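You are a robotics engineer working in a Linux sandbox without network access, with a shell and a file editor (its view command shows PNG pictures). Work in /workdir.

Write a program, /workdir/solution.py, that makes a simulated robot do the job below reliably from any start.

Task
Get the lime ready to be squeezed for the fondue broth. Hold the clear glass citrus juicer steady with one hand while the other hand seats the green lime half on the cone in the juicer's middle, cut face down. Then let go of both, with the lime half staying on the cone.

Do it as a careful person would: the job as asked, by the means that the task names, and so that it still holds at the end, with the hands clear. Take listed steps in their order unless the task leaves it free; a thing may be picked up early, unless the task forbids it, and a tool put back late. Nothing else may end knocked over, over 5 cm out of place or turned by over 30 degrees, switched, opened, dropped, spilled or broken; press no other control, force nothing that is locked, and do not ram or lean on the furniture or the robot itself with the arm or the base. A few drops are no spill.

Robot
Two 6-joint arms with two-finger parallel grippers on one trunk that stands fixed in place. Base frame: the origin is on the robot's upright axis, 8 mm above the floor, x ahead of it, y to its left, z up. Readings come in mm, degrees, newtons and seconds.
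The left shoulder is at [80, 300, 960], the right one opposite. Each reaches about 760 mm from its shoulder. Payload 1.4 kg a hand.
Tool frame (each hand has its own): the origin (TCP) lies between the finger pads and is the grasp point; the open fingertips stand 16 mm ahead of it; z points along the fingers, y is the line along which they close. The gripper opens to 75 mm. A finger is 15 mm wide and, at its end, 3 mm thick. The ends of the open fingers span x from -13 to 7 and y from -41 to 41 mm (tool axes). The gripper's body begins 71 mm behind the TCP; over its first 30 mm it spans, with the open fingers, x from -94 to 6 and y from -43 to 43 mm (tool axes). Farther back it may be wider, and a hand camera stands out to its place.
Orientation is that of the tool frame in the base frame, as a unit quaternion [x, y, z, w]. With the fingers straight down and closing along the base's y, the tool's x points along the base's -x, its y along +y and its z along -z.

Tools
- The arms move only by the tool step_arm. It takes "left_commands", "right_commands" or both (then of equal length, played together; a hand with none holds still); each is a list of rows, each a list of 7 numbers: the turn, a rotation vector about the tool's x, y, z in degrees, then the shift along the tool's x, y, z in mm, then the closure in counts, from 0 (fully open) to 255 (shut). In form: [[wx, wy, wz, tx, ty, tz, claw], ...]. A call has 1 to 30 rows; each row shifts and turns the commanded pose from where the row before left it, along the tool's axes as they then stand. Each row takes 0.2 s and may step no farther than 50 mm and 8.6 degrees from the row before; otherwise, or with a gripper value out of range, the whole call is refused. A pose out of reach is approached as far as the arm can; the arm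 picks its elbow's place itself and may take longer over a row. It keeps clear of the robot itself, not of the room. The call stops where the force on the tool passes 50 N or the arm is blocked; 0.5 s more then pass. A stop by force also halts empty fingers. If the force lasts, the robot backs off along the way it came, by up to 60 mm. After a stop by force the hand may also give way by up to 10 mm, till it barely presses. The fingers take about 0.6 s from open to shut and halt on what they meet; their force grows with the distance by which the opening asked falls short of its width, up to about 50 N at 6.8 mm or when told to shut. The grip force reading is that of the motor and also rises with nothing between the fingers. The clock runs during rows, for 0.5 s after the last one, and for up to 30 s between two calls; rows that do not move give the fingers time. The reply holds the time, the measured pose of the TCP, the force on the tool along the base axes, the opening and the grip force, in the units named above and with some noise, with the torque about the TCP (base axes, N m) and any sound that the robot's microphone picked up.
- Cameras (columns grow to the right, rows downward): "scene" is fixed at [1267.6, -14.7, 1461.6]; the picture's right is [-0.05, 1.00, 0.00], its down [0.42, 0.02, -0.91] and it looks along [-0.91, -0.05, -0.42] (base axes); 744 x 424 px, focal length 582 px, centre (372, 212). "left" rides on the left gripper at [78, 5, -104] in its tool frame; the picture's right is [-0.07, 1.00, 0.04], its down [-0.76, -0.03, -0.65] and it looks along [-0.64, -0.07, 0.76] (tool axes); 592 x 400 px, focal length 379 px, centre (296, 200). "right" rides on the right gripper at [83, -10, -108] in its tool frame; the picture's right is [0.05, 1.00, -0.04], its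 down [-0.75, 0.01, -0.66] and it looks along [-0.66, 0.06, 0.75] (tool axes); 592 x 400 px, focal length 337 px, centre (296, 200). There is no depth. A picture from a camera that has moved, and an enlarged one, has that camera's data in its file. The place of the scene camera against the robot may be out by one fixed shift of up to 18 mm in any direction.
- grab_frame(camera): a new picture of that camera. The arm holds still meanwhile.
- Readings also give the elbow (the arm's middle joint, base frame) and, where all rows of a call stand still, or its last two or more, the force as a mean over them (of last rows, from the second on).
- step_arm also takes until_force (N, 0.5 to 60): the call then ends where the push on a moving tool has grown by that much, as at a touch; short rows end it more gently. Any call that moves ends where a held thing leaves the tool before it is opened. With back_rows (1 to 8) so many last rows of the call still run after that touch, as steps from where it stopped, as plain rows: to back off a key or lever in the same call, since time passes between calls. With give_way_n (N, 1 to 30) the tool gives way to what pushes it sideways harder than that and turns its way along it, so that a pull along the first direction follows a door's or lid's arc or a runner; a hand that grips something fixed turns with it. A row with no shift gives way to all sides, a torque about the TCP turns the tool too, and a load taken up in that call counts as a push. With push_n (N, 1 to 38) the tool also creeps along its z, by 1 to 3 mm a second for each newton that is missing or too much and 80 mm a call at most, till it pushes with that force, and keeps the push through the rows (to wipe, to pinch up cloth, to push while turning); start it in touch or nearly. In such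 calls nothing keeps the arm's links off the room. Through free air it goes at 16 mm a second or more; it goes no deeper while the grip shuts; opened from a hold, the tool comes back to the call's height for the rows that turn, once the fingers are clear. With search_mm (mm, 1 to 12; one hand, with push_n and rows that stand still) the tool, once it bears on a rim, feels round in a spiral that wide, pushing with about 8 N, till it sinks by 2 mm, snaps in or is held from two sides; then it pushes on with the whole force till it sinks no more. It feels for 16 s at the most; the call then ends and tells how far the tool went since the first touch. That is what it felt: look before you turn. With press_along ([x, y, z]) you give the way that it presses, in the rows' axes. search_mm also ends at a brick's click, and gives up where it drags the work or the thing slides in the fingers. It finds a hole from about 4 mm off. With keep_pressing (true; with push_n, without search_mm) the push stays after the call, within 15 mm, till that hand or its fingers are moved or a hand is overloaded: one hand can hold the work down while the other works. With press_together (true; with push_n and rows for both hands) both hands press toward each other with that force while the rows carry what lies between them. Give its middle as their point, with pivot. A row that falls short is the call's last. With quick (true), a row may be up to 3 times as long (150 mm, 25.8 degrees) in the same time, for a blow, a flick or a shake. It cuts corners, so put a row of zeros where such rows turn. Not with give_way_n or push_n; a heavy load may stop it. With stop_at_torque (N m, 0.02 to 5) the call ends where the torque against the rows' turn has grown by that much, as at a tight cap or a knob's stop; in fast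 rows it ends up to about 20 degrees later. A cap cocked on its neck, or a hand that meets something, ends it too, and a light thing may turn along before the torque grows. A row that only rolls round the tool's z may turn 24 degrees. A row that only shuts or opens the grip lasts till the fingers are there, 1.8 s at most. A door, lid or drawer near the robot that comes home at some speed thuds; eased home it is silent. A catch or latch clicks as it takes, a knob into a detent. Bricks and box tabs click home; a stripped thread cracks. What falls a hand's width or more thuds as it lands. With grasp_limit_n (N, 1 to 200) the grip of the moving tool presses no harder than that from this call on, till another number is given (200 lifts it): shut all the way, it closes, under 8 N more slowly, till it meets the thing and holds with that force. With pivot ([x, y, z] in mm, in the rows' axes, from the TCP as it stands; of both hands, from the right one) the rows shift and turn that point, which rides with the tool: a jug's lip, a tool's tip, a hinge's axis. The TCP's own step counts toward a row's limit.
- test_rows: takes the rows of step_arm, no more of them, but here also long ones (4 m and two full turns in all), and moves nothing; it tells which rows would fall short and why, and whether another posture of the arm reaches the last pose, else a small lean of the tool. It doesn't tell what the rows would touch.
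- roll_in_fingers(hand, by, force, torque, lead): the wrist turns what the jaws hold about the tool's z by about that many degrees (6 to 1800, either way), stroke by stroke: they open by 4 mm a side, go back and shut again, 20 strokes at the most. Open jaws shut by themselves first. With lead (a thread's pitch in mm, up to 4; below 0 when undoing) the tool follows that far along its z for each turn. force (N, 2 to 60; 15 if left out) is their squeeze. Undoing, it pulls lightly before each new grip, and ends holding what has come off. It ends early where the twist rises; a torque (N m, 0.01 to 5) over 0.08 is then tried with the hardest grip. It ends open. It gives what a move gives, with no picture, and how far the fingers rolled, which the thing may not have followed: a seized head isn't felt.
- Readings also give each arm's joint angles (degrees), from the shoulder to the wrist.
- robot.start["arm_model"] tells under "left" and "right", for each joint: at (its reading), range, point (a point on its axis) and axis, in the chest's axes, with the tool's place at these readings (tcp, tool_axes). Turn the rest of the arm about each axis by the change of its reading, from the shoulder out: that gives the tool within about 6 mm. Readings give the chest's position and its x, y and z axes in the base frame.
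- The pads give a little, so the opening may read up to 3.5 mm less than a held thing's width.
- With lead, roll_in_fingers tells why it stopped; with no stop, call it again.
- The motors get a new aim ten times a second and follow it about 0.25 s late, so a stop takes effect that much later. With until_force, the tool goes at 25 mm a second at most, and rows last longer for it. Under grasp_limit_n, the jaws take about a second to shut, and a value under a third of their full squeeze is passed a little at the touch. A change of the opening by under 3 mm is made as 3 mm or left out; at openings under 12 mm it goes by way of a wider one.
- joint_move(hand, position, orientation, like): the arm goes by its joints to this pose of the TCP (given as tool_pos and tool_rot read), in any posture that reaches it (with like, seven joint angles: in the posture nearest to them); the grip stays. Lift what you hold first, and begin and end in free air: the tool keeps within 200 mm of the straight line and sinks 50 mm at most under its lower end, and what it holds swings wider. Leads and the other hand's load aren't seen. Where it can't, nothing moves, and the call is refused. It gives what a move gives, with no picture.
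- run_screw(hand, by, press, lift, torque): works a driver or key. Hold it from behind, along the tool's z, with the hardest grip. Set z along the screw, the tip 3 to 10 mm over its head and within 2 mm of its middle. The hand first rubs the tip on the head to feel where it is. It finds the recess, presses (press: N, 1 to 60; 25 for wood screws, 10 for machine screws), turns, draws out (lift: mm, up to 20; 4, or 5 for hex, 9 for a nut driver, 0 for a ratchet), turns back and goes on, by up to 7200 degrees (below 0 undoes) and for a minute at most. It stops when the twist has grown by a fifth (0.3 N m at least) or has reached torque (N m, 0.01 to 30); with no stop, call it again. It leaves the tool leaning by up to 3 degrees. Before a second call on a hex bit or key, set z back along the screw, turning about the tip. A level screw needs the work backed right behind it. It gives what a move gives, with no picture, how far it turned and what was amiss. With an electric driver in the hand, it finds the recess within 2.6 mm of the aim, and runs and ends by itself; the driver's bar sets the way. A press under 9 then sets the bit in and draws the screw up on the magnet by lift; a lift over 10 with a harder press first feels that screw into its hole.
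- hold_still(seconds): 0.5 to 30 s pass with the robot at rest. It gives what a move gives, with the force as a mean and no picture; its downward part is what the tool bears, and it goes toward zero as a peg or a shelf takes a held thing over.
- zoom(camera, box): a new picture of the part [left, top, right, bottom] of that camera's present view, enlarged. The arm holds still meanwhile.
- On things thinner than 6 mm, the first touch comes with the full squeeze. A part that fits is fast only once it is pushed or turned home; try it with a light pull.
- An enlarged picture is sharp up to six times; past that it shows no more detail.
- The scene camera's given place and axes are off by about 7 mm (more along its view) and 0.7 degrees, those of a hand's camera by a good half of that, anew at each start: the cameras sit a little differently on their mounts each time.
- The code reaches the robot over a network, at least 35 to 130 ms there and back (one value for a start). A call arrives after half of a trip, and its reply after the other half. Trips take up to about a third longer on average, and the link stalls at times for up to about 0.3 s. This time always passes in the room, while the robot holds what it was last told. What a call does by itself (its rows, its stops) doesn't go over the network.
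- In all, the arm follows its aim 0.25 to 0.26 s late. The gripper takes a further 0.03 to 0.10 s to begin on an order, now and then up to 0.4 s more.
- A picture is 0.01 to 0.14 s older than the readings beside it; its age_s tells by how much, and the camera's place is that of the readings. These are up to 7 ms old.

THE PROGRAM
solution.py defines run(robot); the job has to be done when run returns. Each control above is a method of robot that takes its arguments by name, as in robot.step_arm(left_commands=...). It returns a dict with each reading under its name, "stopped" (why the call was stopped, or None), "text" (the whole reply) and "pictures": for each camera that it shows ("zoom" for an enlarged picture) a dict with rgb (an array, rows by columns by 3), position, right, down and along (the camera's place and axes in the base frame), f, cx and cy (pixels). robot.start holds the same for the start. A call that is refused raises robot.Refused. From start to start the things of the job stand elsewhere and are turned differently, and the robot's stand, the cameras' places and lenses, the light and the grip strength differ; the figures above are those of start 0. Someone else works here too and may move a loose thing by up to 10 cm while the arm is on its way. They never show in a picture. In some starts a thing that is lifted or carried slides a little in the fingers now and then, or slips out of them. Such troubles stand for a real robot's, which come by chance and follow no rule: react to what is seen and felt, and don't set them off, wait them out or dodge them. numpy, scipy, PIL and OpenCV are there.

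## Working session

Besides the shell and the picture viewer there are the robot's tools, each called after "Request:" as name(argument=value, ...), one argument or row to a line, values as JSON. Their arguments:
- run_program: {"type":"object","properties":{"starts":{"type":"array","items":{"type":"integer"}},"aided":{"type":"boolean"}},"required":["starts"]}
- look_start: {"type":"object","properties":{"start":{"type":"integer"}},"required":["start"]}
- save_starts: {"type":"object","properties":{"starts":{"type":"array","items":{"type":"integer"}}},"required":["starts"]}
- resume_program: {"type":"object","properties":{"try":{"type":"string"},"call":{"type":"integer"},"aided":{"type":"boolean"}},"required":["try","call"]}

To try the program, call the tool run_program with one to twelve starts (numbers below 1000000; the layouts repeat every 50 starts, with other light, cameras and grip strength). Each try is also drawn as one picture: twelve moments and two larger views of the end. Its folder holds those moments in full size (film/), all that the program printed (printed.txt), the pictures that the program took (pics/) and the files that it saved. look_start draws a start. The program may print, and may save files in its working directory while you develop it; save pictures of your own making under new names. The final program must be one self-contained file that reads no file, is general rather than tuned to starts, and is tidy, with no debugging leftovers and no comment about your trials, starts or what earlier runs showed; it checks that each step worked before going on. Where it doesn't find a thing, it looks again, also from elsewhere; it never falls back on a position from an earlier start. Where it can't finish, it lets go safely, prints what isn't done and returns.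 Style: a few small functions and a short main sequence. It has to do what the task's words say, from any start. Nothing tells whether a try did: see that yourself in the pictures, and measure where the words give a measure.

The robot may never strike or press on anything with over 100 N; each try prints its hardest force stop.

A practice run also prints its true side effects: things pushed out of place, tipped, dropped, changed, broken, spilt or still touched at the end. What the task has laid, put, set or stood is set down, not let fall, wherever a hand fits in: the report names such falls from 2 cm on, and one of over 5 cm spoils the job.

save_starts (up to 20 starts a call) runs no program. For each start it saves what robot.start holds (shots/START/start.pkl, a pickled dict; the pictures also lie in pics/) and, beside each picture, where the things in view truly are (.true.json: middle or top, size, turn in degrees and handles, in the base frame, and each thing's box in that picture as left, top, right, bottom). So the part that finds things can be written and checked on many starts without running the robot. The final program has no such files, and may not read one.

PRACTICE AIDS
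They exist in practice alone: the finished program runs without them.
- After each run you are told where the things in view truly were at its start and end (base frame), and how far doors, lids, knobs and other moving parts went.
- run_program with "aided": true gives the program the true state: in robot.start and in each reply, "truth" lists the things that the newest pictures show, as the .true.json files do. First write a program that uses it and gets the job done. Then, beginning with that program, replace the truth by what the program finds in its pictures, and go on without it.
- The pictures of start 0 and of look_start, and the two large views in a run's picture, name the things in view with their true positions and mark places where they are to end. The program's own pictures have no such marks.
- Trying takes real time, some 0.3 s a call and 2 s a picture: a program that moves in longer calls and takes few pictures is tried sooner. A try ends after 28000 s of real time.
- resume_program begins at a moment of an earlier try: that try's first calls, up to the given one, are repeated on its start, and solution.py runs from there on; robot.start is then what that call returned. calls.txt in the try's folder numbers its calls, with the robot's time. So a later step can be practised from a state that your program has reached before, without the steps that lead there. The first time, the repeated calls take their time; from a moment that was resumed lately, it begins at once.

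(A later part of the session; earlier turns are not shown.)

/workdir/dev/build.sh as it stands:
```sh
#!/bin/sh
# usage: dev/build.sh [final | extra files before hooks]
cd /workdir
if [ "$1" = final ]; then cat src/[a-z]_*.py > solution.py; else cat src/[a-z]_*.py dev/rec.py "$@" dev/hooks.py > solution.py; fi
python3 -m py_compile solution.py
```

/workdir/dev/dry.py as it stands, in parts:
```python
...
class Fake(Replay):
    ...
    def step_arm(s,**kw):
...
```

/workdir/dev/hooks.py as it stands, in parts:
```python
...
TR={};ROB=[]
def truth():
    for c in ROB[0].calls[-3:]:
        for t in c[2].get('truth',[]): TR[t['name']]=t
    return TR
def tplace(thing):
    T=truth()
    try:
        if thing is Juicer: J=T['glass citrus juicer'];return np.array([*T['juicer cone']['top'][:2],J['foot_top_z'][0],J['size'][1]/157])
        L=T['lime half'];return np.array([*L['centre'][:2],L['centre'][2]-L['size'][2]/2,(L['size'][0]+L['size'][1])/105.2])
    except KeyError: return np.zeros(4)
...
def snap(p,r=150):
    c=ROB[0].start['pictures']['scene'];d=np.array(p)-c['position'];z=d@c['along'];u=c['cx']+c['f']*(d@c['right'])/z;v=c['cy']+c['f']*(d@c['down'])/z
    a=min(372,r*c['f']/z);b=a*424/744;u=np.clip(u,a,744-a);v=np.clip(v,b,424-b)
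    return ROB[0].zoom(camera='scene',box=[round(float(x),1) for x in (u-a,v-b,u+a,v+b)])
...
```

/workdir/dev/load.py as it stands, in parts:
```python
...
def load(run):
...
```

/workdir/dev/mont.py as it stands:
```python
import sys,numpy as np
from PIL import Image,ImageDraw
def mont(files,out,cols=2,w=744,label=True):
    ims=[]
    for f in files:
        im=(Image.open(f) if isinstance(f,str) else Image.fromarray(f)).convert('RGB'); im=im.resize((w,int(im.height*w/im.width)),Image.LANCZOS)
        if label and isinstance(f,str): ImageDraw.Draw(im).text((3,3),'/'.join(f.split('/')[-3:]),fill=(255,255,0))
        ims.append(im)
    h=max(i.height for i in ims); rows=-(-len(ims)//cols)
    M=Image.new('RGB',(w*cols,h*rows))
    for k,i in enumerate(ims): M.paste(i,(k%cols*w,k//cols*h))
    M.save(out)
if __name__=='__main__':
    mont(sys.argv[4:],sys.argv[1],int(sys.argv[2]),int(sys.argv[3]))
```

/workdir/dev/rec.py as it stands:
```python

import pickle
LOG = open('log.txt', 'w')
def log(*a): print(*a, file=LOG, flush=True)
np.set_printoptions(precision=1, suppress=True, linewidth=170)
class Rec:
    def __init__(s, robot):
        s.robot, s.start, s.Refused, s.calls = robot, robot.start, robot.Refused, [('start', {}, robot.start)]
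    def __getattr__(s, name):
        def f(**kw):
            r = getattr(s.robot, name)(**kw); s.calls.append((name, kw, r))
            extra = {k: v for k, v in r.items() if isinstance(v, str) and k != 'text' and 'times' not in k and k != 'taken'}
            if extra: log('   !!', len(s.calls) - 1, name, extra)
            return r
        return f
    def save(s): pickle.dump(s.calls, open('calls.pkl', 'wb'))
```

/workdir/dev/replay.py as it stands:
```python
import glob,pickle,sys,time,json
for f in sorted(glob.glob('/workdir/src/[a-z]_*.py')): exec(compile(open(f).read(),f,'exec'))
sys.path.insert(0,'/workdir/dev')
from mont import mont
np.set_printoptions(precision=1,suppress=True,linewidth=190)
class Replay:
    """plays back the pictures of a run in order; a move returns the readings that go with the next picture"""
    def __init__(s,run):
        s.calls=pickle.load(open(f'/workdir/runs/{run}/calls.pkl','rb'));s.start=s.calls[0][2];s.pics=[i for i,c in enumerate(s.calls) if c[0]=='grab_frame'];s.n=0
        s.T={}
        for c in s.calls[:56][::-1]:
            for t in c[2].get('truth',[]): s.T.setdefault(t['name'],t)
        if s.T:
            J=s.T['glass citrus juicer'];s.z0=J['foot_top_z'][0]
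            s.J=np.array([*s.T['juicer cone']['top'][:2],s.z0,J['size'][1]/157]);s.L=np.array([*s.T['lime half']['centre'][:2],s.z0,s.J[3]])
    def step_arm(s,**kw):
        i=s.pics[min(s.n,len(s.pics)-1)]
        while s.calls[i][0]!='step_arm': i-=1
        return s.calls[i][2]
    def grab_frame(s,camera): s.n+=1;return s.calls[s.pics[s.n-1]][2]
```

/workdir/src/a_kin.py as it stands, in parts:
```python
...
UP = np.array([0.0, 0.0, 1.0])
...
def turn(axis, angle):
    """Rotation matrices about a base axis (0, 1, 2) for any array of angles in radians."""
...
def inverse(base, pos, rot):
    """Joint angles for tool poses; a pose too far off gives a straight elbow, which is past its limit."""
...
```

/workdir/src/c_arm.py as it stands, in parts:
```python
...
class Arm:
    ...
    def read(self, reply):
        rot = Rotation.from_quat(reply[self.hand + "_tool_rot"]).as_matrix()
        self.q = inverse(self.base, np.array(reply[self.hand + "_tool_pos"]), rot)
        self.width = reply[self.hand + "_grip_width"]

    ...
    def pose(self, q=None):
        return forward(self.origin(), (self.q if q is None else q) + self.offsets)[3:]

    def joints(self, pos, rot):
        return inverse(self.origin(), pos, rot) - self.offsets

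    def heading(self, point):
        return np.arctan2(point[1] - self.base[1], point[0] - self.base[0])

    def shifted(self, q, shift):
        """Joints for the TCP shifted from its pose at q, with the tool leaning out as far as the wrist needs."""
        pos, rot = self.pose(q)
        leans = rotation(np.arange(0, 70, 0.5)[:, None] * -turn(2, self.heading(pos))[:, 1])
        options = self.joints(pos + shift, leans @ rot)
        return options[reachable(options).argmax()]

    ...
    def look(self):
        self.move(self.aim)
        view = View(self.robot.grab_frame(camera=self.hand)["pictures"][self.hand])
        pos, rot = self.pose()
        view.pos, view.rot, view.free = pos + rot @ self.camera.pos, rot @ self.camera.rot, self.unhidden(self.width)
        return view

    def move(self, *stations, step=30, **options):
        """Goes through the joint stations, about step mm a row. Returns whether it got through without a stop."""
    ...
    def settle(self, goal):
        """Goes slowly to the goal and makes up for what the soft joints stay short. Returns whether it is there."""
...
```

Request:
run_program(
  starts=[0,25,1,2],
  aided=true,
)

```text
start 0: the program ran to its end; ended at 230 s after 182 calls; force stops 0; side effects: something was spilt; picture: runs/012_start0/film.png
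truly, at the start (base frame, mm): glass citrus juicer middle [596.0, 111.0, 986.0], turned -94.0 degrees; lime half middle [581.0, -107.0, 976.0], turned -112.0 degrees; juicer cone top [586.0, 112.0, 989.0], turned 45.0 degrees; four zone key middle [487.0, 439.0, 964.0], slid to -0.0 (shut 0.0, open 2.0); three zone key middle [492.0, 488.0, 964.0], slid to -0.0 (shut 0.0, open 2.0); wooden spoon middle [495.0, -445.0, 967.0], turned -11.0 degrees; fondue pot middle [493.0, -688.0, 1015.0], turned -75.0 degrees; lemongrass stalk middle [645.0, -311.0, 964.0], turned -24.0 degrees
truly, at the end (base frame, mm): glass citrus juicer middle [602.0, 113.0, 986.0], turned -94.0 degrees; lime half middle [592.0, 114.0, 1006.0], turned -49.0 degrees; juicer cone top [592.0, 114.0, 989.0], turned 45.0 degrees; four zone key middle [487.0, 439.0, 964.0], slid to -0.0 (shut 0.0, open 2.0); three zone key middle [492.0, 488.0, 964.0], slid to -0.0 (shut 0.0, open 2.0); wooden spoon middle [495.0, -445.0, 967.0], turned -11.0 degrees; lemongrass stalk middle [645.0, -311.0, 964.0], turned -24.0 degrees
truly, parts that move: four zone key slides from 0 (shut) to 2 (open) mm: -0 at the start, -0 to -0 on the way, -0 at the end; three zone key slides from 0 (shut) to 2 (open) mm: -0 at the start, -0 to -0 on the way, -0 at the end; two zone key slides from 0 (shut) to 2 (open) mm: -0 at the start, -0 to -0 on the way, -0 at the end; top utensil unit drawer slides from 0 (shut) to 510 (open) mm: 0 at the start, 0 to 0 on the way, 0 at the end; spring onion leaf turns from -70 (shut) to 70 (open) degrees: 0 at the start, 0 to 0 on the way, 0 at the end; spring onion leaf turns from -70 (shut) to 70 (open) degrees: 0 at the start, 0 to 0 on the way, 0 at the end; spring onion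 leaf turns from -70 (shut) to 70 (open) degrees: -0.1 at the start, -0.1 to -0.1 on the way, -0.1 at the end; spring onion leaf turns from -70 (shut) to 70 (open) degrees: 0.1 at the start, 0.1 to 0.1 on the way, 0.1 at the end
The lime half sits on the cone.

start 25: the program ran to its end; ended at 262 s after 187 calls; force stops 0; side effects: none; picture: runs/012_start25/film.png
truly, at the start (base frame, mm): glass citrus juicer middle [501.0, 102.0, 945.0], turned 119.0 degrees; lime half middle [594.0, -242.0, 935.0], turned -22.0 degrees; juicer cone top [509.0, 106.0, 948.0], turned -102.0 degrees; two zone key middle [384.0, 493.0, 924.0], slid to -0.0 (shut 0.0, open 2.0); three zone key middle [389.0, 447.0, 924.0], slid to -0.0 (shut 0.0, open 2.0); one zone key middle [379.0, 539.0, 924.0], slid to -0.0 (shut 0.0, open 2.0); four zone key middle [394.0, 401.0, 924.0], slid to -0.0 (shut 0.0, open 2.0); plus key middle [371.0, 609.0, 924.0], slid to -0.0 (shut 0.0, open 2.0); minus key middle [366.0, 655.0, 924.0], slid to -0.0 (shut 0.0, open 2.0); wooden spoon middle [577.0, -423.0, 927.0], turned 0.0 degrees; lemongrass stalk middle [718.0, -196.0, 924.0], turned -27.0 degrees; lemongrass stalk middle [741.0, -275.0, 924.0], turned 20.0 degrees
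truly, at the end (base frame, mm): glass citrus juicer middle [505.0, 98.0, 945.0], turned 125.0 degrees; lime half middle [513.0, 104.0, 964.0], turned 50.0 degrees; juicer cone top [513.0, 103.0, 948.0], turned -96.0 degrees; four zone key middle [394.0, 401.0, 924.0], slid to -0.0 (shut 0.0, open 2.0); three zone key middle [389.0, 447.0, 924.0], slid to -0.0 (shut 0.0, open 2.0); two zone key middle [384.0, 493.0, 924.0], slid to -0.0 (shut 0.0, open 2.0); one zone key middle [379.0, 539.0, 924.0], slid to -0.0 (shut 0.0, open 2.0); wooden spoon middle [577.0, -423.0, 927.0], turned 0.0 degrees; plus key middle [371.0, 609.0, 924.0], slid to -0.0 (shut 0.0, open 2.0)
truly, parts that move: two zone key slides from 0 (shut) to 2 (open) mm: -0 at the start, -0 to -0 on the way, -0 at the end; three zone key slides from 0 (shut) to 2 (open) mm: -0 at the start, -0 to -0 on the way, -0 at the end; one zone key slides from 0 (shut) to 2 (open) mm: -0 at the start, -0 to -0 on the way, -0 at the end; four zone key slides from 0 (shut) to 2 (open) mm: -0 at the start, -0 to -0 on the way, -0 at the end; plus key slides from 0 (shut) to 2 (open) mm: -0 at the start, -0 to -0 on the way, -0 at the end; minus key slides from 0 (shut) to 2 (open) mm: -0 at the start, -0 to -0 on the way, -0 at the end; spring onion leaf turns from -70 (shut) to 70 (open) degrees: 0 at the start, 0 to 0 on the way, 0 at the end; spring onion leaf turns from -70 (shut) to 70 (open) degrees: 0 at the start, 0 to 0 on the way, 0 at the end
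The lime half sits on the cone.

start 1: the program ran to its end; ended at 199 s after 148 calls; force stops 0; side effects: none; picture: runs/012_start1/film.png
truly, at the start (base frame, mm): glass citrus juicer middle [439.0, 202.0, 1004.0], turned 151.0 degrees; lime half middle [539.0, -20.0, 994.0], turned -45.0 degrees; juicer cone top [444.0, 211.0, 1007.0], turned -70.0 degrees; four zone key middle [372.0, 460.0, 982.0], slid to -0.0 (shut 0.0, open 2.0); curry jar middle [465.0, 440.0, 1036.0], turned -108.0 degrees; lid middle [465.0, 440.0, 1084.0], turned -108.0 degrees; paprika jar middle [568.0, 402.0, 1036.0], turned -15.0 degrees; washing-up liquid bottle middle [507.0, -238.0, 1097.0], turned -89.0 degrees; wooden spoon middle [569.0, -403.0, 985.0], turned 1.0 degrees; lid middle [507.0, -238.0, 1211.0], turned -89.0 degrees; top utensil unit drawer middle [587.0, 100.0, 847.0], slid to 0.0 (shut 0.0, open 510.0); spring onion middle [691.0, 187.0, 1010.0], turned -83.0 degrees; fondue pot middle [619.0, -641.0, 1033.0], turned -63.0 degrees; spring onion middle [737.0, 171.0, 1010.0], turned -83.0 degrees
truly, at the end (base frame, mm): glass citrus juicer middle [444.0, 198.0, 1004.0], turned 155.0 degrees; lime half middle [449.0, 208.0, 1024.0], turned -21.0 degrees; juicer cone top [448.0, 208.0, 1007.0], turned -66.0 degrees; lid middle [507.0, -238.0, 1211.0], turned -89.0 degrees; lid middle [465.0, 440.0, 1084.0], turned -108.0 degrees; washing-up liquid bottle middle [507.0, -238.0, 1097.0], turned -89.0 degrees; curry jar middle [465.0, 440.0, 1036.0], turned -108.0 degrees; lid middle [568.0, 402.0, 1084.0], turned -15.0 degrees; paprika jar middle [568.0, 402.0, 1036.0], turned -15.0 degrees; four zone key middle [372.0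, 460.0, 982.0], slid to -0.0 (shut 0.0, open 2.0); three zone key middle [367.0, 508.0, 982.0], slid to -0.0 (shut 0.0, open 2.0); wooden spoon middle [569.0, -403.0, 985.0], turned 1.0 degrees; spring onion middle [691.0, 187.0, 1010.0], turned -83.0 degrees; lemongrass stalk middle [715.0, -228.0, 982.0], turned -7.0 degrees; teaspoon middle [750.0, 293.0, 1008.0], turned -3.0 degrees; spring onion middle [737.0, 171.0, 1010.0], turned -83.0 degrees
truly, parts that move: four zone key slides from 0 (shut) to 2 (open) mm: -0 at the start, -0 to -0 on the way, -0 at the end; top utensil unit drawer slides from 0 (shut) to 510 (open) mm: 0 at the start, 0 to 0 on the way, 0 at the end; three zone key slides from 0 (shut) to 2 (open) mm: -0 at the start, -0 to -0 on the way, -0 at the end; two zone key slides from 0 (shut) to 2 (open) mm: -0 at the start, -0 to -0 on the way, -0 at the end; spring onion leaf turns from -70 (shut) to 70 (open) degrees: 0 at the start, 0 to 0 on the way, 0 at the end; one zone key slides from 0 (shut) to 2 (open) mm: -0 at the start, -0 to -0 on the way, -0 at the end; spring onion leaf turns from -70 (shut) to 70 (open) degrees: 0 at the start, 0 to 0 on the way, 0 at the end; spring onion leaf turns from -70 (shut) to 70 (open) degrees: 0 at the start, 0 to 0 on the way, 0 at the end
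The lime half sits on the cone.

start 2: the program ran to its end; ended at 277 s after 209 calls; force stops 0; side effects: none; picture: runs/012_start2/film.png
truly, at the start (base frame, mm): glass citrus juicer middle [524.0, 75.0, 975.0], turned 96.0 degrees; lime half middle [465.0, -125.0, 965.0], turned -97.0 degrees; juicer cone top [534.0, 76.0, 977.0], turned -125.0 degrees; chilli sauce bottle middle [514.0, 286.0, 1045.0], turned 32.0 degrees; lid middle [514.0, 286.0, 1136.0], turned 32.0 degrees; four zone key middle [463.0, 478.0, 953.0], slid to -0.0 (shut 0.0, open 2.0); wooden spoon middle [502.0, -395.0, 956.0], turned -9.0 degrees; lid middle [504.0, -277.0, 1048.0], turned -154.0 degrees; fondue pot middle [509.0, -634.0, 1003.0], turned -73.0 degrees; turmeric jar middle [504.0, -277.0, 1001.0], turned -154.0 degrees; soy sauce bottle middle [657.0, 233.0, 1043.0], turned -43.0 degrees; lid middle [657.0, 233.0, 1133.0], turned -43.0 degrees; top utensil unit drawer middle [608.0, 90.0, 819.0], slid to 0.0 (shut 0.0, open 503.0)
truly, at the end (base frame, mm): glass citrus juicer middle [522.0, 82.0, 975.0], turned 91.0 degrees; lime half middle [532.0, 82.0, 994.0], turned -79.0 degrees; juicer cone top [532.0, 82.0, 977.0], turned -130.0 degrees; lid middle [514.0, 286.0, 1136.0], turned 32.0 degrees; lid middle [504.0, -277.0, 1048.0], turned -154.0 degrees; chilli sauce bottle middle [514.0, 286.0, 1045.0], turned 32.0 degrees; turmeric jar middle [504.0, -277.0, 1001.0], turned -154.0 degrees; lid middle [657.0, 233.0, 1133.0], turned -43.0 degrees; four zone key middle [463.0, 478.0, 953.0], slid to -0.0 (shut 0.0, open 2.0); wooden spoon middle [502.0, -395.0, 956.0], turned -9.0 degrees; soy sauce bottle middle [657.0, 233.0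, 1043.0], turned -43.0 degrees; lemongrass stalk middle [643.0, -266.0, 953.0], turned -4.0 degrees; fondue pot middle [509.0, -634.0, 1003.0], turned -73.0 degrees; lemongrass stalk middle [654.0, -182.0, 953.0], turned -30.0 degrees; small garnish bowl middle [706.0, -343.0, 967.0], turned -93.0 degrees; spring onion slice middle [698.0, -346.0, 957.0], turned -3.0 degrees
truly, parts that move: four zone key slides from 0 (shut) to 2 (open) mm: -0 at the start, -0 to -0 on the way, -0 at the end; top utensil unit drawer slides from 0 (shut) to 503 (open) mm: 0 at the start, 0 to 0 on the way, 0 at the end; three zone key slides from 0 (shut) to 2 (open) mm: -0 at the start, -0 to -0 on the way, -0 at the end; spring onion leaf turns from -70 (shut) to 70 (open) degrees: 0 at the start, 0 to 0 on the way, 0 at the end; spring onion leaf turns from -70 (shut) to 70 (open) degrees: 0 at the start, 0 to 0 on the way, 0 at the end; spring onion leaf turns from -70 (shut) to 70 (open) degrees: -0 at the start, -0 to -0 on the way, -0 at the end; spring onion leaf turns from -70 (shut) to 70 (open) degrees: -0 at the start, -0 to -0 on the way, -0 at the end; spring onion leaf turns from -70 (shut) to 70 (open) degrees: 0 at the start, 0 to 0 on the way, 0 at the end
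The lime half sits on the cone.
```

```bash
cd /workdir && tail -n +14 runs/012_start0/log.txt | cut -c1-150; python3 - <<'E'
import pickle
for s in (0,25,1,2):
    C=pickle.load(open(f'/workdir/runs/012_start{s}/calls.pkl','rb'))
    print(s,[(i,c[2]['t'],c[2]['right_grip_width'],c[2]['right_grip_force']) for i,c in enumerate(C) if 'right_commands' in c[1] and 28<c[2]['right_grip_width']<55][::3])
    print([(i,l) for i,c in enumerate(C) for l in c[2].get('text','').split('\n') if 'sound' in l.lower() or 'heard' in l.lower()])
E
ls runs/012_start0/film
```

```text
76 put_pose right cost 1.04 tilt 58 slope -0 q4 1 q5 0
76 rim_pose left cost 0.40 tilt 38 slope -15 q4 -19 q5 -0
76 pick_pose right cost 0.20 tilt 48 slope 0 q4 27 q5 -26
83 locate Juicer 2 reach 40.0 0.53 [587.9 112.4 957.2  99.5] err [ 1.9  0.4 -1.8 -0.5]
83 rim_pose left cost 0.37 tilt 36 slope -14 q4 -18 q5 -0
86 locate Juicer 1 reach 10 None
87 settle left err [-0.6 -0.5  1.2] L-J [  -5. -219.    0.] tiltL 0 J [586. 112. 959.] 0
92 settle left err [-0.2 -0.3 -1.4] L-J [  -5. -219.    0.] tiltL 0 J [586. 112. 959.] 0
93 grip left w 5.1 tcp-L [ 27.4 277.6  39.9] L-J [  -2. -210.    3.] tiltL 0 J [583. 103. 956.] 4
100 locate Juicer 2 reach 40.0 0.37 [586.7 106.1 957.8 100.3] err [2.7 3.1 1.8 0.3]
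106 locate Lime 2 reach 40.0 0.44 [ 582.9 -111.   954.5  100.4] err [ 1.9 -4.  -4.5  0.6]
106 pick_pose right cost 0.28 tilt 46 slope 0 q4 33 q5 -36
109 locate Lime 1 reach 10 None
115 locate Lime 2 reach 40.0 None
128 locate Lime 4 reach 270.0 0.81 [552.3 -38.2 961.8  98.4] err [ -3.7 -10.2   2.8  -1.4]
134 locate Lime 2 reach 40.0 0.50 [557.4 -31.2 955.2 100.4] err [ 1.4 -3.2 -3.8  0.6]
134 put_pose right cost 1.04 tilt 58 slope 0 q4 1 q5 0
134 pick_pose right cost 0.44 tilt 46 slope -0 q4 -31 q5 37
140 locate Lime 2 reach 40.0 0.45 [558.  -32.2 954.8 100.4] err [ 2.  -4.2 -4.2  0.6]
140 pick_pose right cost 0.44 tilt 46 slope 0 q4 -31 q5 37
143 locate Lime 1 reach 10 0.52 [553.2 -28.  956.6 100.4] err [-2.8 -0.  -2.4  0.6]
145 settle right err [-0.8 -0.5  0.4] L-J [ -28. -132.    3.] tiltL 0 J [584. 104. 956.] 4
147 grip right w 49.7 tcp-L [-5.7 -1.3 12.2] L-J [ -27. -130.    3.] tiltL 0 J [584. 104. 956.] 4
149 put_pose right cost 0.62 tilt 58 slope -0 q4 11 q5 -6
152 locate Juicer 1 reach 10 None
157 settle right err [ 0.3 -0.8  4.4] L-J [ 3.  7. 66.] tiltL 11 J [584. 105. 956.] 4
160 settle right err [-0.9  0.  -0.5] L-J [ 1.  3. 46.] tiltL 7 J [587. 108. 956.] 4
162 before open right w 48.6 aim-pose [  0.6   0.6 -12.1] L-J [-1.  0. 40.] tiltL 7 J [592. 114. 955.] 4
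163 grip right w 72.6 tcp-L [-4.1 -6.  11. ] L-J [-2. -1. 37.] tiltL 7 J [592. 113. 955.] 4
164 let_go right L-J [-1. -2. 37.] tiltL 7 J [591. 113. 955.] 4
165 before open left w 5.1 aim-pose [ 0.8  5.2 -7.1] L-J [-1. -2. 37.] tiltL 7 J [591. 113. 955.] 4
166 grip left w 29.4 tcp-L [19.1 63.8  3.9] L-J [ 0.  0. 30.] tiltL 2 J [592. 114. 959.] 0
167 let_go left L-J [ 0.  0. 30.] tiltL 3 J [592. 114. 959.] 0
174 locate Juicer 2 reach 40.0 0.54 [591.5 112.9 957.1 100.4] err [-0.5 -1.1 -1.9  0.4]
180 locate Lime 2 reach 40.0 0.37 [596.5 110.4 986.3 100.4] err [ 4.5 -3.6 -2.7  0.6]
0 [(147, 174.4, 49.7, 17.7), (151, 183.8, 48.8, 18.0), (155, 186.6, 48.7, 17.5), (158, 189.5, 48.7, 17.5), (161, 192.9, 48.6, 16.7)]
[]
25 [(149, 195.7, 46.5, 16.9), (153, 207.1, 45.2, 16.4), (157, 211.0, 44.2, 15.9), (160, 213.8, 44.2, 16.3), (163, 216.8, 44.2, 16.8), (166, 221.1, 44.2, 15.9)]
[]
1 [(111, 137.1, 47.7, 16.5), (115, 145.4, 47.7, 16.5), (119, 148.8, 47.7, 16.0), (122, 151.7, 47.7, 16.5), (125, 154.3, 47.7, 16.0)]
[]
2 [(193, 244.7, 30.5, 0.0), (209, 276.7, 30.5, 0.0)]
[]
00_0s.png
01_18s.png
02_29s.png
03_45s.png
04_69s.png
05_87s.png
06_99s.png
07_123s.png
08_149s.png
09_176s.png
10_197s.png
11_230s.png
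```

View /workdir/runs/012_start0/film.png

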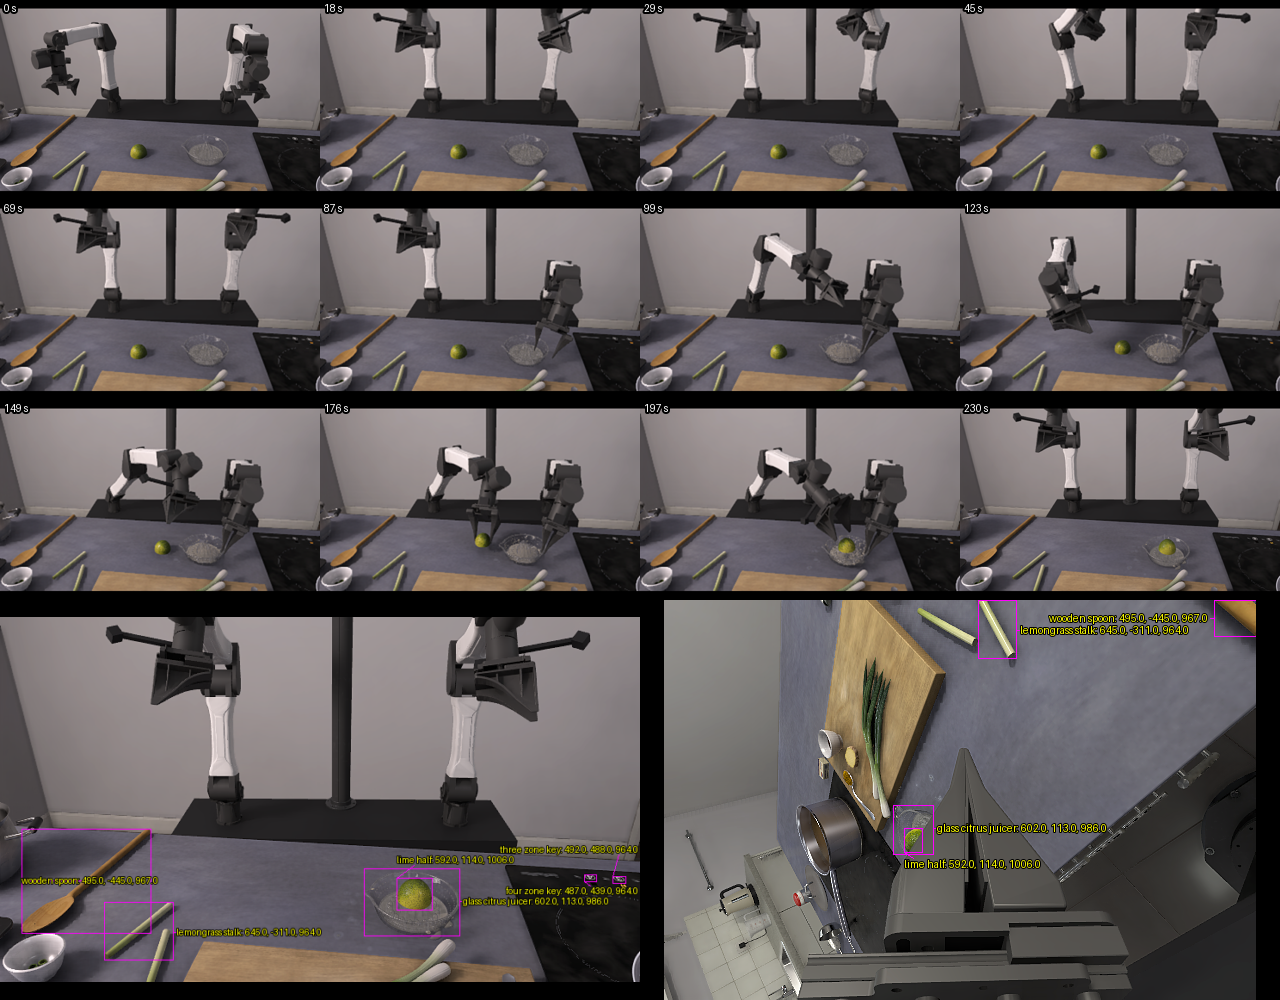

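```bash
cd /workdir && f=($(ls runs/012_start0/pics/*zoom.png)); g=($(ls runs/012_start0/pics/*right.png)); python3 dev/mont.py /tmp/m.png 2 744 ${f[0]} ${g[13]} ${f[2]} ${g[-4]}
```

```text
(no output)
```

View /tmp/m.png

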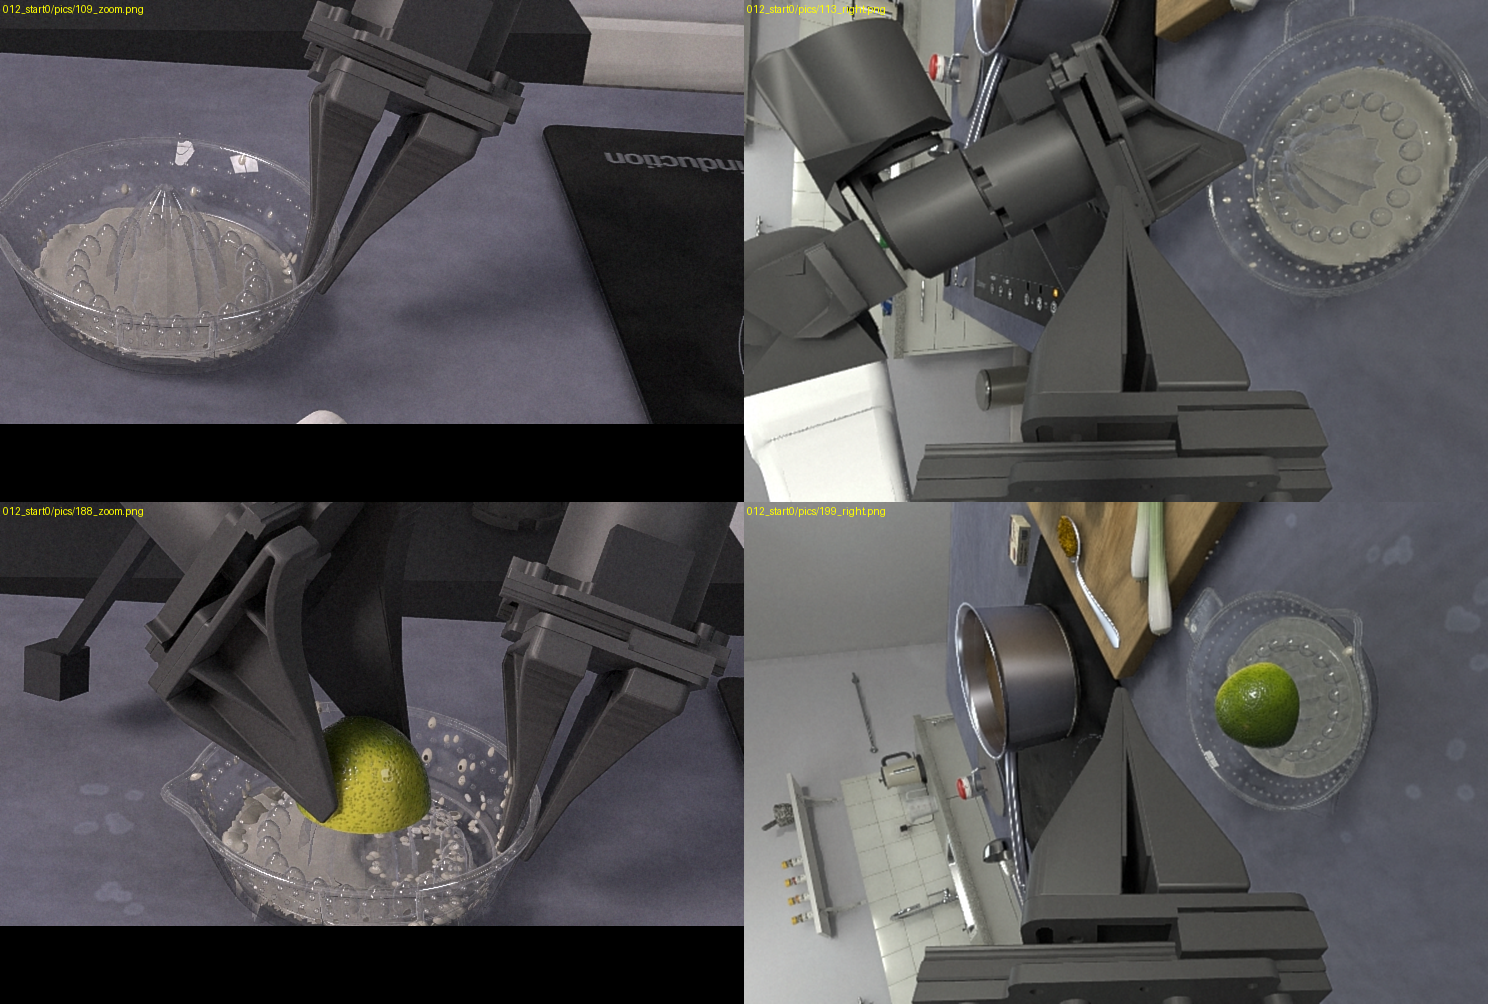

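```bash
cd /workdir; python3 - <<'E'
import pickle,numpy as np
for s in ('012_start0','012_start25','012_start1','012_start2','010_start34','010_start0'):
    C=pickle.load(open(f'/workdir/runs/{s}/calls.pkl','rb'));print(s,[l for l in open(f'/workdir/runs/{s}/log.txt') if 'rim_pose' in l][-1].strip());last=None
    h=[k for c in C for k in c[1] if c[1].get('grasp_limit_n')==10][0].split('_')[0]
    for i,c in enumerate(C):
        T={t['name']:t for t in c[2].get('truth',[])}
        if 'glass citrus juicer' in T and c[0]=='step_arm':
            J=T['glass citrus juicer'];k=(J['tilt'],J['foot_top_z'][0])
            if (k!=last and i>1) or C[min(i+1,len(C)-1)][1].get('grasp_limit_n')==10 or c[1].get('grasp_limit_n')==10: print('  ',i,c[2]['t'],k,J['yaw'],T.get('juicer cone',{}).get('top'),c[2][h+'_tool_pos'],c[2][h+'_grip_width'],c[2][h+'_grip_force'])
            last=k
E
```

```text
012_start0 83 rim_pose left cost 0.37 tilt 36 slope -14 q4 -18 q5 -0
   92 87.8 (0, 959.0) -94.0 [586.0, 112.0, 989.0] [606.5, 171.4, 1001.9] 55.8 0.0
   93 92.9 (4, 956.0) -96.0 [583.0, 103.0, 992.0] [606.1, 168.8, 1008.8] 5.1 10.6
   161 192.9 (4, 955.0) -94.0 [592.0, 114.0, 992.0] [611.7, 176.7, 1009.1] 5.6 12.9
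   166 199.5 (0, 959.0) -94.0 [592.0, 114.0, 989.0] [608.9, 176.1, 1002.7] 29.4 0.0
012_start25 84 rim_pose left cost 0.51 tilt 44 slope -14 q4 -36 q5 28
   92 99.9 (0, 919.0) 119.0 [509.0, 106.0, 948.0] [560.9, 150.3, 950.5] 56.0 0.0
   93 104.9 (2, 917.0) 124.0 [512.0, 102.0, 949.0] [557.1, 147.9, 954.4] 5.8 11.8
   171 227.9 (0, 919.0) 125.0 [513.0, 103.0, 948.0] [558.4, 149.1, 953.9] 30.0 0.0
012_start1 83 rim_pose left cost 0.45 tilt 40 slope -13 q4 -22 q5 11
   90 96.0 (0, 977.0) 151.0 [444.0, 211.0, 1007.0] [463.6, 276.3, 1019.5] 55.8 0.0
   91 101.2 (1, 976.0) 155.0 [448.0, 206.0, 1008.0] [463.7, 272.2, 1021.9] 6.3 12.4
   131 163.9 (0, 977.0) 155.0 [448.0, 208.0, 1007.0] [464.2, 274.7, 1021.5] 30.3 0.0
012_start2 141 rim_pose right cost 0.63 tilt 56 slope 16 q4 35 q5 -7
   154 187.8 (0, 948.0) 96.0 [534.0, 76.0, 977.0] [585.4, 44.3, 988.3] 55.4 0.1
   155 192.8 (0, 948.0) 94.0 [532.0, 80.0, 977.0] [584.0, 44.3, 988.0] 6.7 12.2
010_start34 59 rim_pose left cost 0.43 tilt 48 slope -15 q4 -12 q5 -4
   64 80.8 (0, 953.0) -23.0 [600.0, 12.0, 983.0] [626.4, 68.6, 985.3] 56.3 0.1
   65 84.9 (0, 953.0) -22.0 [596.0, 2.0, 983.0] [626.7, 69.9, 984.4] 26.5 14.2
010_start0 56 rim_pose right cost 0.94 tilt 54 slope 24 q4 8 q5 25
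   64 74.9 (0, 959.0) -94.0 [586.0, 112.0, 989.0] [616.3, 53.1, 983.1] 55.8 0.2
   65 79.9 (3, 956.0) -98.0 [592.0, 110.0, 992.0] [617.6, 51.7, 975.6] 6.3 39.1
   111 151.3 (0, 959.0) -93.0 [580.0, 139.0, 989.0] [616.0, 55.3, 982.5] 56.0 0.0
```

```bash
cd /workdir && a=($(ls runs/012_start25/pics/*zoom.png)); b=($(ls runs/012_start1/pics/*zoom.png)); c=($(ls runs/012_start2/pics/*zoom.png)); python3 dev/mont.py /tmp/m.png 3 560 ${a[0]} ${b[0]} ${c[-4]} ${a[-2]} ${b[-2]} ${c[-2]}; for s in 25 1 2; do echo == $s; tail -n +17 runs/012_start$s/log.txt | grep -v 'let_go\|grip left\|settle left\|before open left' | cut -c1-125; done
```

```text
== 25
84 locate Juicer 2 reach 40.0 0.60 [512.9 107.9 916.5  96.1] err [ 3.9  1.9 -2.5  0.5]
84 rim_pose left cost 0.51 tilt 44 slope -14 q4 -36 q5 28
87 locate Juicer 1 reach 10 0.31 [508.3 107.5 920.9  96.1] err [-0.7  1.5  1.9  0.5]
100 locate Juicer 2 reach 40.0 0.52 [517.4 100.8 922.   96. ] err [ 5.4 -1.2  5.   0.4]
106 locate Lime 2 reach 40.0 0.41 [ 596.9 -241.2  917.2   96.2] err [ 2.9  0.8 -1.3  0.2]
106 pick_pose right cost 0.35 tilt 40 slope 0 q4 -31 q5 46
109 locate Lime 1 reach 10 None
115 locate Lime 2 reach 40.0 None
127 locate Lime 4 reach 270.0 0.45 [ 629.7 -339.9  917.8   92.4] err [-2.3 -4.9 -0.7 -3.6]
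133 locate Lime 2 reach 40.0 0.42 [ 635.4 -339.1  914.6   96.2] err [ 3.4 -4.1 -3.9  0.2]
133 put_pose right cost 0.00 tilt 42 slope 0 q4 2 q5 -4
133 pick_pose right cost 0.19 tilt 40 slope 0 q4 -20 q5 24
139 locate Lime 2 reach 40.0 0.44 [ 633.1 -337.6  917.4   96.2] err [ 1.1 -2.6 -1.1  0.2]
139 pick_pose right cost 0.15 tilt 40 slope -0 q4 -20 q5 24
142 locate Lime 1 reach 10 0.49 [ 632.3 -335.3  917.5   96.2] err [ 0.3 -0.3 -1.   0.2]
147 settle right err [1.4 1.  1.4] L-J [ 119.  -437.     1.5] tiltL 0 J [513. 102. 917.] 2
149 grip right w 46.5 tcp-L [-2.  -1.4 15.4] L-J [ 121.  -435.     1.5] tiltL 0 J [513. 102. 917.] 2
151 put_pose right cost 0.05 tilt 42 slope -0 q4 9 q5 -13
155 locate Juicer 1 reach 10 0.50 [514.  101.4 923.1  96. ] err [ 1.  -1.6  6.1  0.4]
160 settle right err [-0.1 -0.2 -3.8] L-J [ 0.   1.  51.5] tiltL 5 J [513. 103. 917.] 2
165 settle right err [ 0.2  0.1 -3.3] L-J [ 1.   2.  36.5] tiltL 2 J [513. 103. 917.] 2
167 before open right w 44.2 aim-pose [-0.7  2.9 -7.9] L-J [-1.   0.  32.5] tiltL 2 J [513. 103. 917.] 2
168 grip right w 68.2 tcp-L [ 1.  -4.1 17.5] L-J [ 0.   0.  31.5] tiltL 1 J [513. 103. 917.] 2
179 locate Juicer 2 reach 40.0 0.53 [518.7 101.8 920.9  96.1] err [ 5.7 -1.2  1.9  0.6]
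185 locate Lime 2 reach 40.0 0.33 [519.9 101.1 947.6  96.2] err [ 6.9 -2.9  0.1  0.2]
== 1
83 locate Juicer 2 reach 40.0 0.56 [444.8 213.1 975.6 100. ] err [ 0.8  2.1 -1.4  0. ]
83 rim_pose left cost 0.45 tilt 40 slope -13 q4 -22 q5 11
86 locate Juicer 1 reach 10 0.46 [438.7 214.5 980.  100. ] err [-5.3  3.5  3.   0. ]
98 locate Juicer 2 reach 40.0 0.43 [450.9 205.6 979.6 100.7] err [ 2.9 -1.4  3.6  0.7]
104 locate Lime 2 reach 40.0 0.44 [542.6 -22.9 974.7 102.3] err [ 3.6 -2.9 -2.3  1.5]
104 pick_pose right cost 0.06 tilt 44 slope -0 q4 -1 q5 -0
107 locate Lime 1 reach 10 0.55 [540.7 -21.7 975.4 102.3] err [ 1.7 -1.7 -1.6  1.5]
109 settle right err [-0.9  1.1 -0.5] L-J [  91. -227.    1.] tiltL 0 J [448. 207. 976.] 1
111 grip right w 47.7 tcp-L [ 0.8 -2.8 15.1] L-J [  89. -223.    1.] tiltL 0 J [448. 207. 976.] 1
113 put_pose right cost 0.39 tilt 54 slope 0 q4 8 q5 -7
116 locate Juicer 1 reach 10 None
120 settle right err [ 0.7  0.2 -0.7] L-J [ 2. -1. 59.] tiltL 11 J [448. 207. 976.] 1
125 settle right err [-0.1 -0.4  8.2] L-J [ 1. -1. 54.] tiltL 9 J [448. 207. 976.] 1
127 before open right w 47.7 aim-pose [ 1.9  0.4 -5. ] L-J [ 0.  2. 34.] tiltL 1 J [448. 207. 976.] 1
128 grip right w 71.7 tcp-L [-0.8 -3.8 20.1] L-J [ 1.  1. 32.] tiltL 1 J [448. 207. 976.] 1
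139 locate Juicer 2 reach 40.0 0.39 [445.1 203.9 982.3 101.1] err [-2.9 -4.1  5.3  1.1]
145 locate Lime 2 reach 40.0 0.43 [ 451.7  210.1 1008.5  102.3] err [2.7 2.1 1.5 1.5]
== 2
76 pick_pose left cost 0.00 tilt 42 slope -0 q4 2 q5 -2
76 pick_pose right cost 0.00 tilt 42 slope 0 q4 -0 q5 2
83 locate Lime 2 reach 40.0 0.33 [ 467.4 -126.   949.6   98. ] err [ 2.4 -1.   1.6 -0.9]
83 pick_pose left cost 0.00 tilt 42 slope -0 q4 2 q5 -2
86 locate Lime 1 reach 10 0.31 [ 463.9 -122.   951.    98. ] err [-1.1  3.   3.  -0.9]
95 pick_pose left cost 0.07 tilt 44 slope -0 q4 11 q5 -11
95 pick_pose left cost 0.07 tilt 44 slope -0 q4 11 q5 -11
95 pick_pose left cost 0.09 tilt 46 slope -0 q4 20 q5 -20
95 pick_pose left cost 0.09 tilt 46 slope -0 q4 20 q5 -20
95 pick_pose left cost 0.10 tilt 40 slope 0 q4 17 q5 -20
95 pick_pose left cost 0.13 tilt 44 slope 0 q4 19 q5 -20
95 pick_pose left cost 0.87 tilt 16 slope -0 q4 -11 q5 48
95 pick_pose left cost 0.87 tilt 16 slope -0 q4 -11 q5 48
95 pick_pose left cost 0.02 tilt 40 slope 0 q4 2 q5 -2
95 pick_pose left cost 0.02 tilt 40 slope 0 q4 2 q5 -2
95 pick_pose left cost 3.45 tilt 66 slope 36 q4 -18 q5 48
95 pick_pose left cost 523.30 tilt 82 slope 59 q4 19 q5 57
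95 pick_pose left cost 0.24 tilt 40 slope 0 q4 35 q5 -53
95 pick_pose left cost 0.29 tilt 44 slope 0 q4 33 q5 -40
95 pick_pose left cost 1.76 tilt 48 slope 11 q4 -6 q5 21
95 pick_pose left cost 3.10 tilt 50 slope 4 q4 -16 q5 19
95 handy_spot [450. 150. 951.]
95 put_pose left cost 0.01 tilt 42 slope 0 q4 2 q5 -2
116 locate Lime 2 reach 40.0 0.43 [457.5 147.  946.4  98.4] err [ 1.5 -0.  -1.6 -0.5]
116 put_pose left cost 0.00 tilt 42 slope 0 q4 2 q5 -1
116 rim_pose right cost 0.61 tilt 56 slope 16 q4 35 q5 -7
116 pick_pose left cost 0.04 tilt 42 slope 0 q4 -6 q5 8
124 locate Juicer 2 reach 40.0 0.42 [532.1  78.2 949.2  98.5] err [-1.9  2.2  1.2 -0.2]
124 rim_pose right cost 0.67 tilt 56 slope 21 q4 35 q5 -2
127 locate Juicer 1 reach 10 0.31 [539.4  83.  946.7  98.5] err [ 5.4  7.  -1.3 -0.2]
132 settle right err [-0.1 -0.3  9.5] L-J [-78.  71.   0.] tiltL 0 J [534.  76. 948.] 0
133 before open right w 55.4 aim-pose [ 0.3  0.8 -5.2] L-J [-78.  71.   0.] tiltL 0 J [534.  76. 948.] 0
134 grip right w 74.9 tcp-L [ 127.9 -107.1   66. ] L-J [-78.  71.   0.] tiltL 0 J [534.  76. 948.] 0
141 locate Juicer 2 reach 40.0 0.44 [534.7  77.9 949.   99.6] err [0.7 1.9 1.  0.8]
141 rim_pose right cost 0.63 tilt 56 slope 16 q4 35 q5 -7
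144 locate Juicer 1 reach 10 0.32 [544.7  85.2 945.4  99.6] err [10.7  9.2 -2.6  0.8]
149 settle right err [ 0.8 -1.   0.3] L-J [-78.  71.   0.] tiltL 0 J [534.  76. 948.] 0
154 settle right err [-0.2 -0.3 -1.2] L-J [-78.  71.   0.] tiltL 0 J [534.  76. 948.] 0
155 grip right w 6.7 tcp-L [ 131.4 -104.5   33.2] L-J [-76.  67.   0.] tiltL 0 J [532.  80. 948.] 0
162 locate Juicer 2 reach 40.0 0.53 [535.5  82.5 948.2  98.7] err [ 3.5  1.5  0.2 -0.1]
168 locate Lime 2 reach 40.0 0.45 [458.6 146.7 944.9  99.5] err [ 2.6 -0.3 -3.1  0.7]
168 pick_pose left cost 0.09 tilt 42 slope 0 q4 -6 q5 8
171 locate Lime 1 reach 10 0.42 [457.  147.7 946.2  99.5] err [ 1.   0.7 -1.8  0.7]
177 put_pose left cost 0.02 tilt 42 slope 0 q4 -6 q5 7
180 locate Juicer 1 reach 10 0.43 [533.6  79.8 948.5  98.7] err [ 1.6 -2.2  0.5 -0.1]
192 before open right w 6.7 aim-pose [2.6 0.  5.8] L-J [ 0.  0. 29.] tiltL 2 J [532.  82. 948.] 0
193 grip right w 30.5 tcp-L [ 55.5 -39.5  13.5] L-J [ 0.  0. 29.] tiltL 2 J [532.  82. 948.] 0
201 locate Juicer 2 reach 40.0 0.51 [533.3  82.1 949.   98.3] err [ 1.3  0.1  1.  -0.4]
207 locate Lime 2 reach 40.0 0.43 [534.7  81.9 976.5  98.9] err [ 2.7 -0.1 -0.5  0. ]
```

View /tmp/m.png

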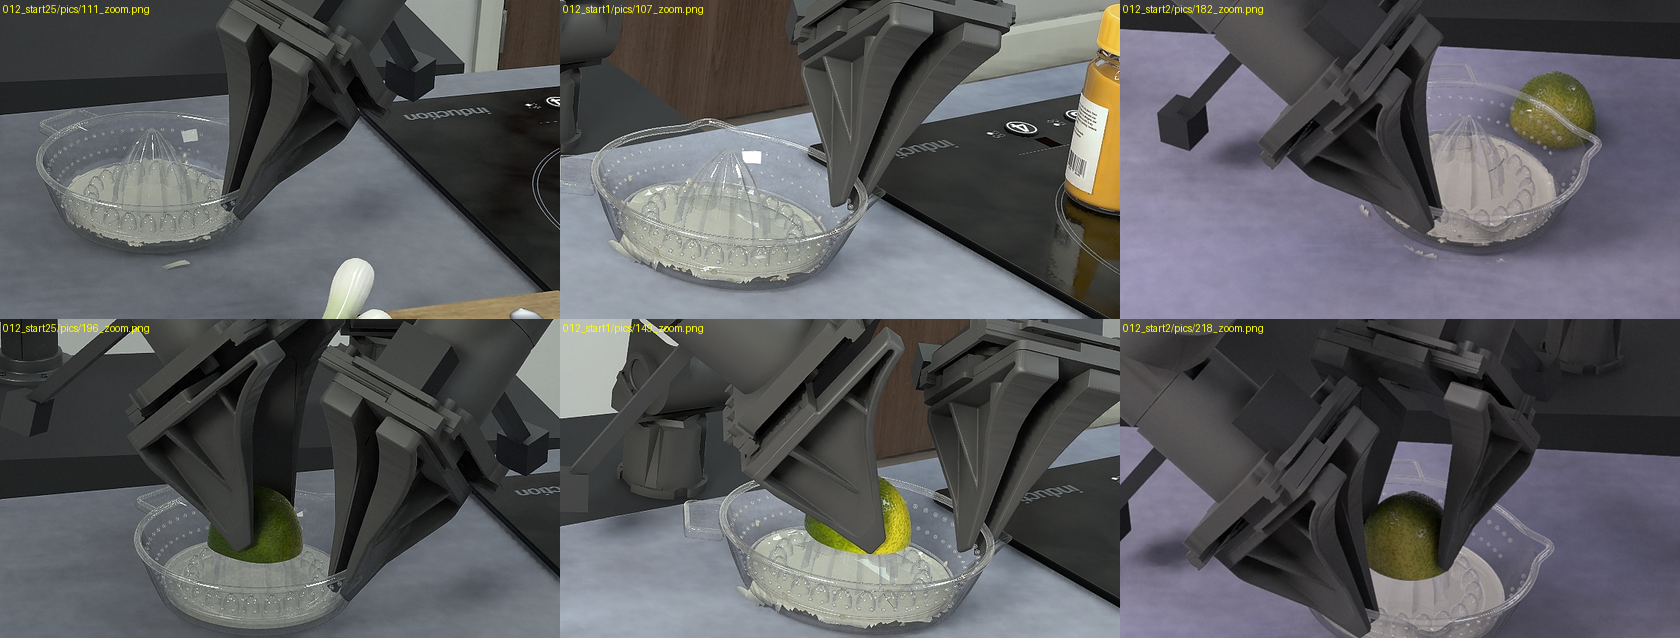

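```bash
cd /workdir && cat > dev/mkres.py <<'E'
"""mkres.py run call -> dev/res.py (restore(robot) gives the calibrated Counter), prints the call number for resume_program"""
import sys,base64,pickle,numpy as np
from scipy.spatial.transform import Rotation
run,n=sys.argv[1],int(sys.argv[2]);C=pickle.load(open(f'/workdir/runs/{run}/calls.pkl','rb'));aim={}
for h in('left','right'):
    p=np.array(C[0][2][h+'_tool_pos']);r=Rotation.from_quat(C[0][2][h+'_tool_rot'])
    for c in C[:n+1]:
        for w in c[1].get(h+'_commands',[]): p=p+r.apply(w[3:6]);r=r*Rotation.from_rotvec(w[:3],degrees=True);o=(255-w[6])/3.4
    aim[h]=(p.tolist(),r.as_matrix().tolist(),o)
open('/workdir/dev/res.py','w').write(f'''
def restore(robot):
    import base64
    cd,ad=pickle.loads(base64.b64decode({base64.b64encode(open(f'/workdir/runs/{run}/counter.pkl','rb').read())!r}))
    def mk(k,d): o=k.__new__(k);o.__dict__.update(d);return o
    c=mk(Counter,cd);c.robot=robot;c.places=dict(zip((Juicer,Lime),c.places));c.arms=[mk(Arm,d) for d in ad]
    for a in c.arms:
        a.robot=robot;a.camera=mk(View,a.camera);a.read(robot.start);p,r,a.opening={aim!r}[a.hand];a.aim=inverse(a.base,np.array(p),np.array(r))
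    return c
''')
print(C[n][0],C[n][2]['t']);print(*[l[:80] for l in open(f'/workdir/runs/{run}/calls.txt') if f" {C[n][2]['t']}" in l[:40]])
E
python3 dev/mkres.py 012_start0 85; sed -n 95,103p runs/012_start0/calls.txt | cut -c1-100
```

```text
step_arm 81.8
85 81.8 s step_arm

95 97.9 s step_arm
96 98.6 s step_arm
97 98.7 s grab_frame
98 102.6 s step_arm
99 103.4 s step_arm
100 103.4 s grab_frame
101 106.5 s step_arm
102 107.2 s step_arm
103 107.3 s grab_frame
```

```bash
cd /workdir && ls runs | tail -3 && ls -la dev/res.py && cat > dev/x1.py <<'E'

def run(robot):
    c=restore(robot);a=c.arms[0];a.look();a.move(a.aim)
    def J(): truth();return TR['glass citrus juicer']
    for flare,r,force,rate,tilt in ((19,65,4,60,38),(19,65,4,3,38),(19,67,3,3,38),(15,66,3,3,38),(23,66,3,3,38),(28,66,3,3,38),(8,66,3,3,38),(19,66,7,3,38),(19,72,3,3,38)):
        p=tplace(Juicer);y0=J()['yaw'];h=a.heading(p)-np.radians(10)
        out=turn(2,h+np.pi/2)[:,0];f=np.radians(flare);n=out*np.cos(f)-UP*np.sin(f)
        fw=turn(2,h)[:,0];dn=-np.cross(fw,n);z=dn*np.cos(np.radians(tilt))+fw*np.sin(np.radians(tilt));rot=np.column_stack([np.cross(n,z),n,z])
        pos=p[:3]+r*out+28*UP-rot@[-2,0,8];q=a.joints(pos,rot);a.opening=56
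        a.move(a.shifted(q,30*UP),step=8);a.settle(a.shifted(q,22*UP));a.settle(q);t0=a.pose()[0]
        for o in [np.arange(56-rate,0,-rate).tolist()+[0]*9]:
            rep=robot.step_arm(left_commands=[[0]*6+[round(255-3.4*x)] for x in o],grasp_limit_n=force);a.read(rep);a.opening=0
        d=tplace(Juicer)-p;snap(p[:3]+20*UP,110)
        log('X',(flare,r,force,rate),'w',a.width,rep['left_grip_force'],'out %.0f fw %.0f z %.0f'%(d[:3]@out,d[:3]@fw,d[2]),'tilt',J()['tilt'],'yaw',J()['yaw']-y0,'tcp',a.pose()[0]-t0,rep['t'])
        o=min(a.width+24,75);a.read(robot.step_arm(left_commands=[[0]*6+[round(255-3.4*o)]]*5));a.opening=o;a.move(a.shifted(q,30*UP),step=8)
E
dev/build.sh dev/res.py dev/x1.py
```

```text
012_start1
012_start2
012_start25
-rw-r--r-- 1 agent agent 3168123 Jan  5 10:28 dev/res.py
```

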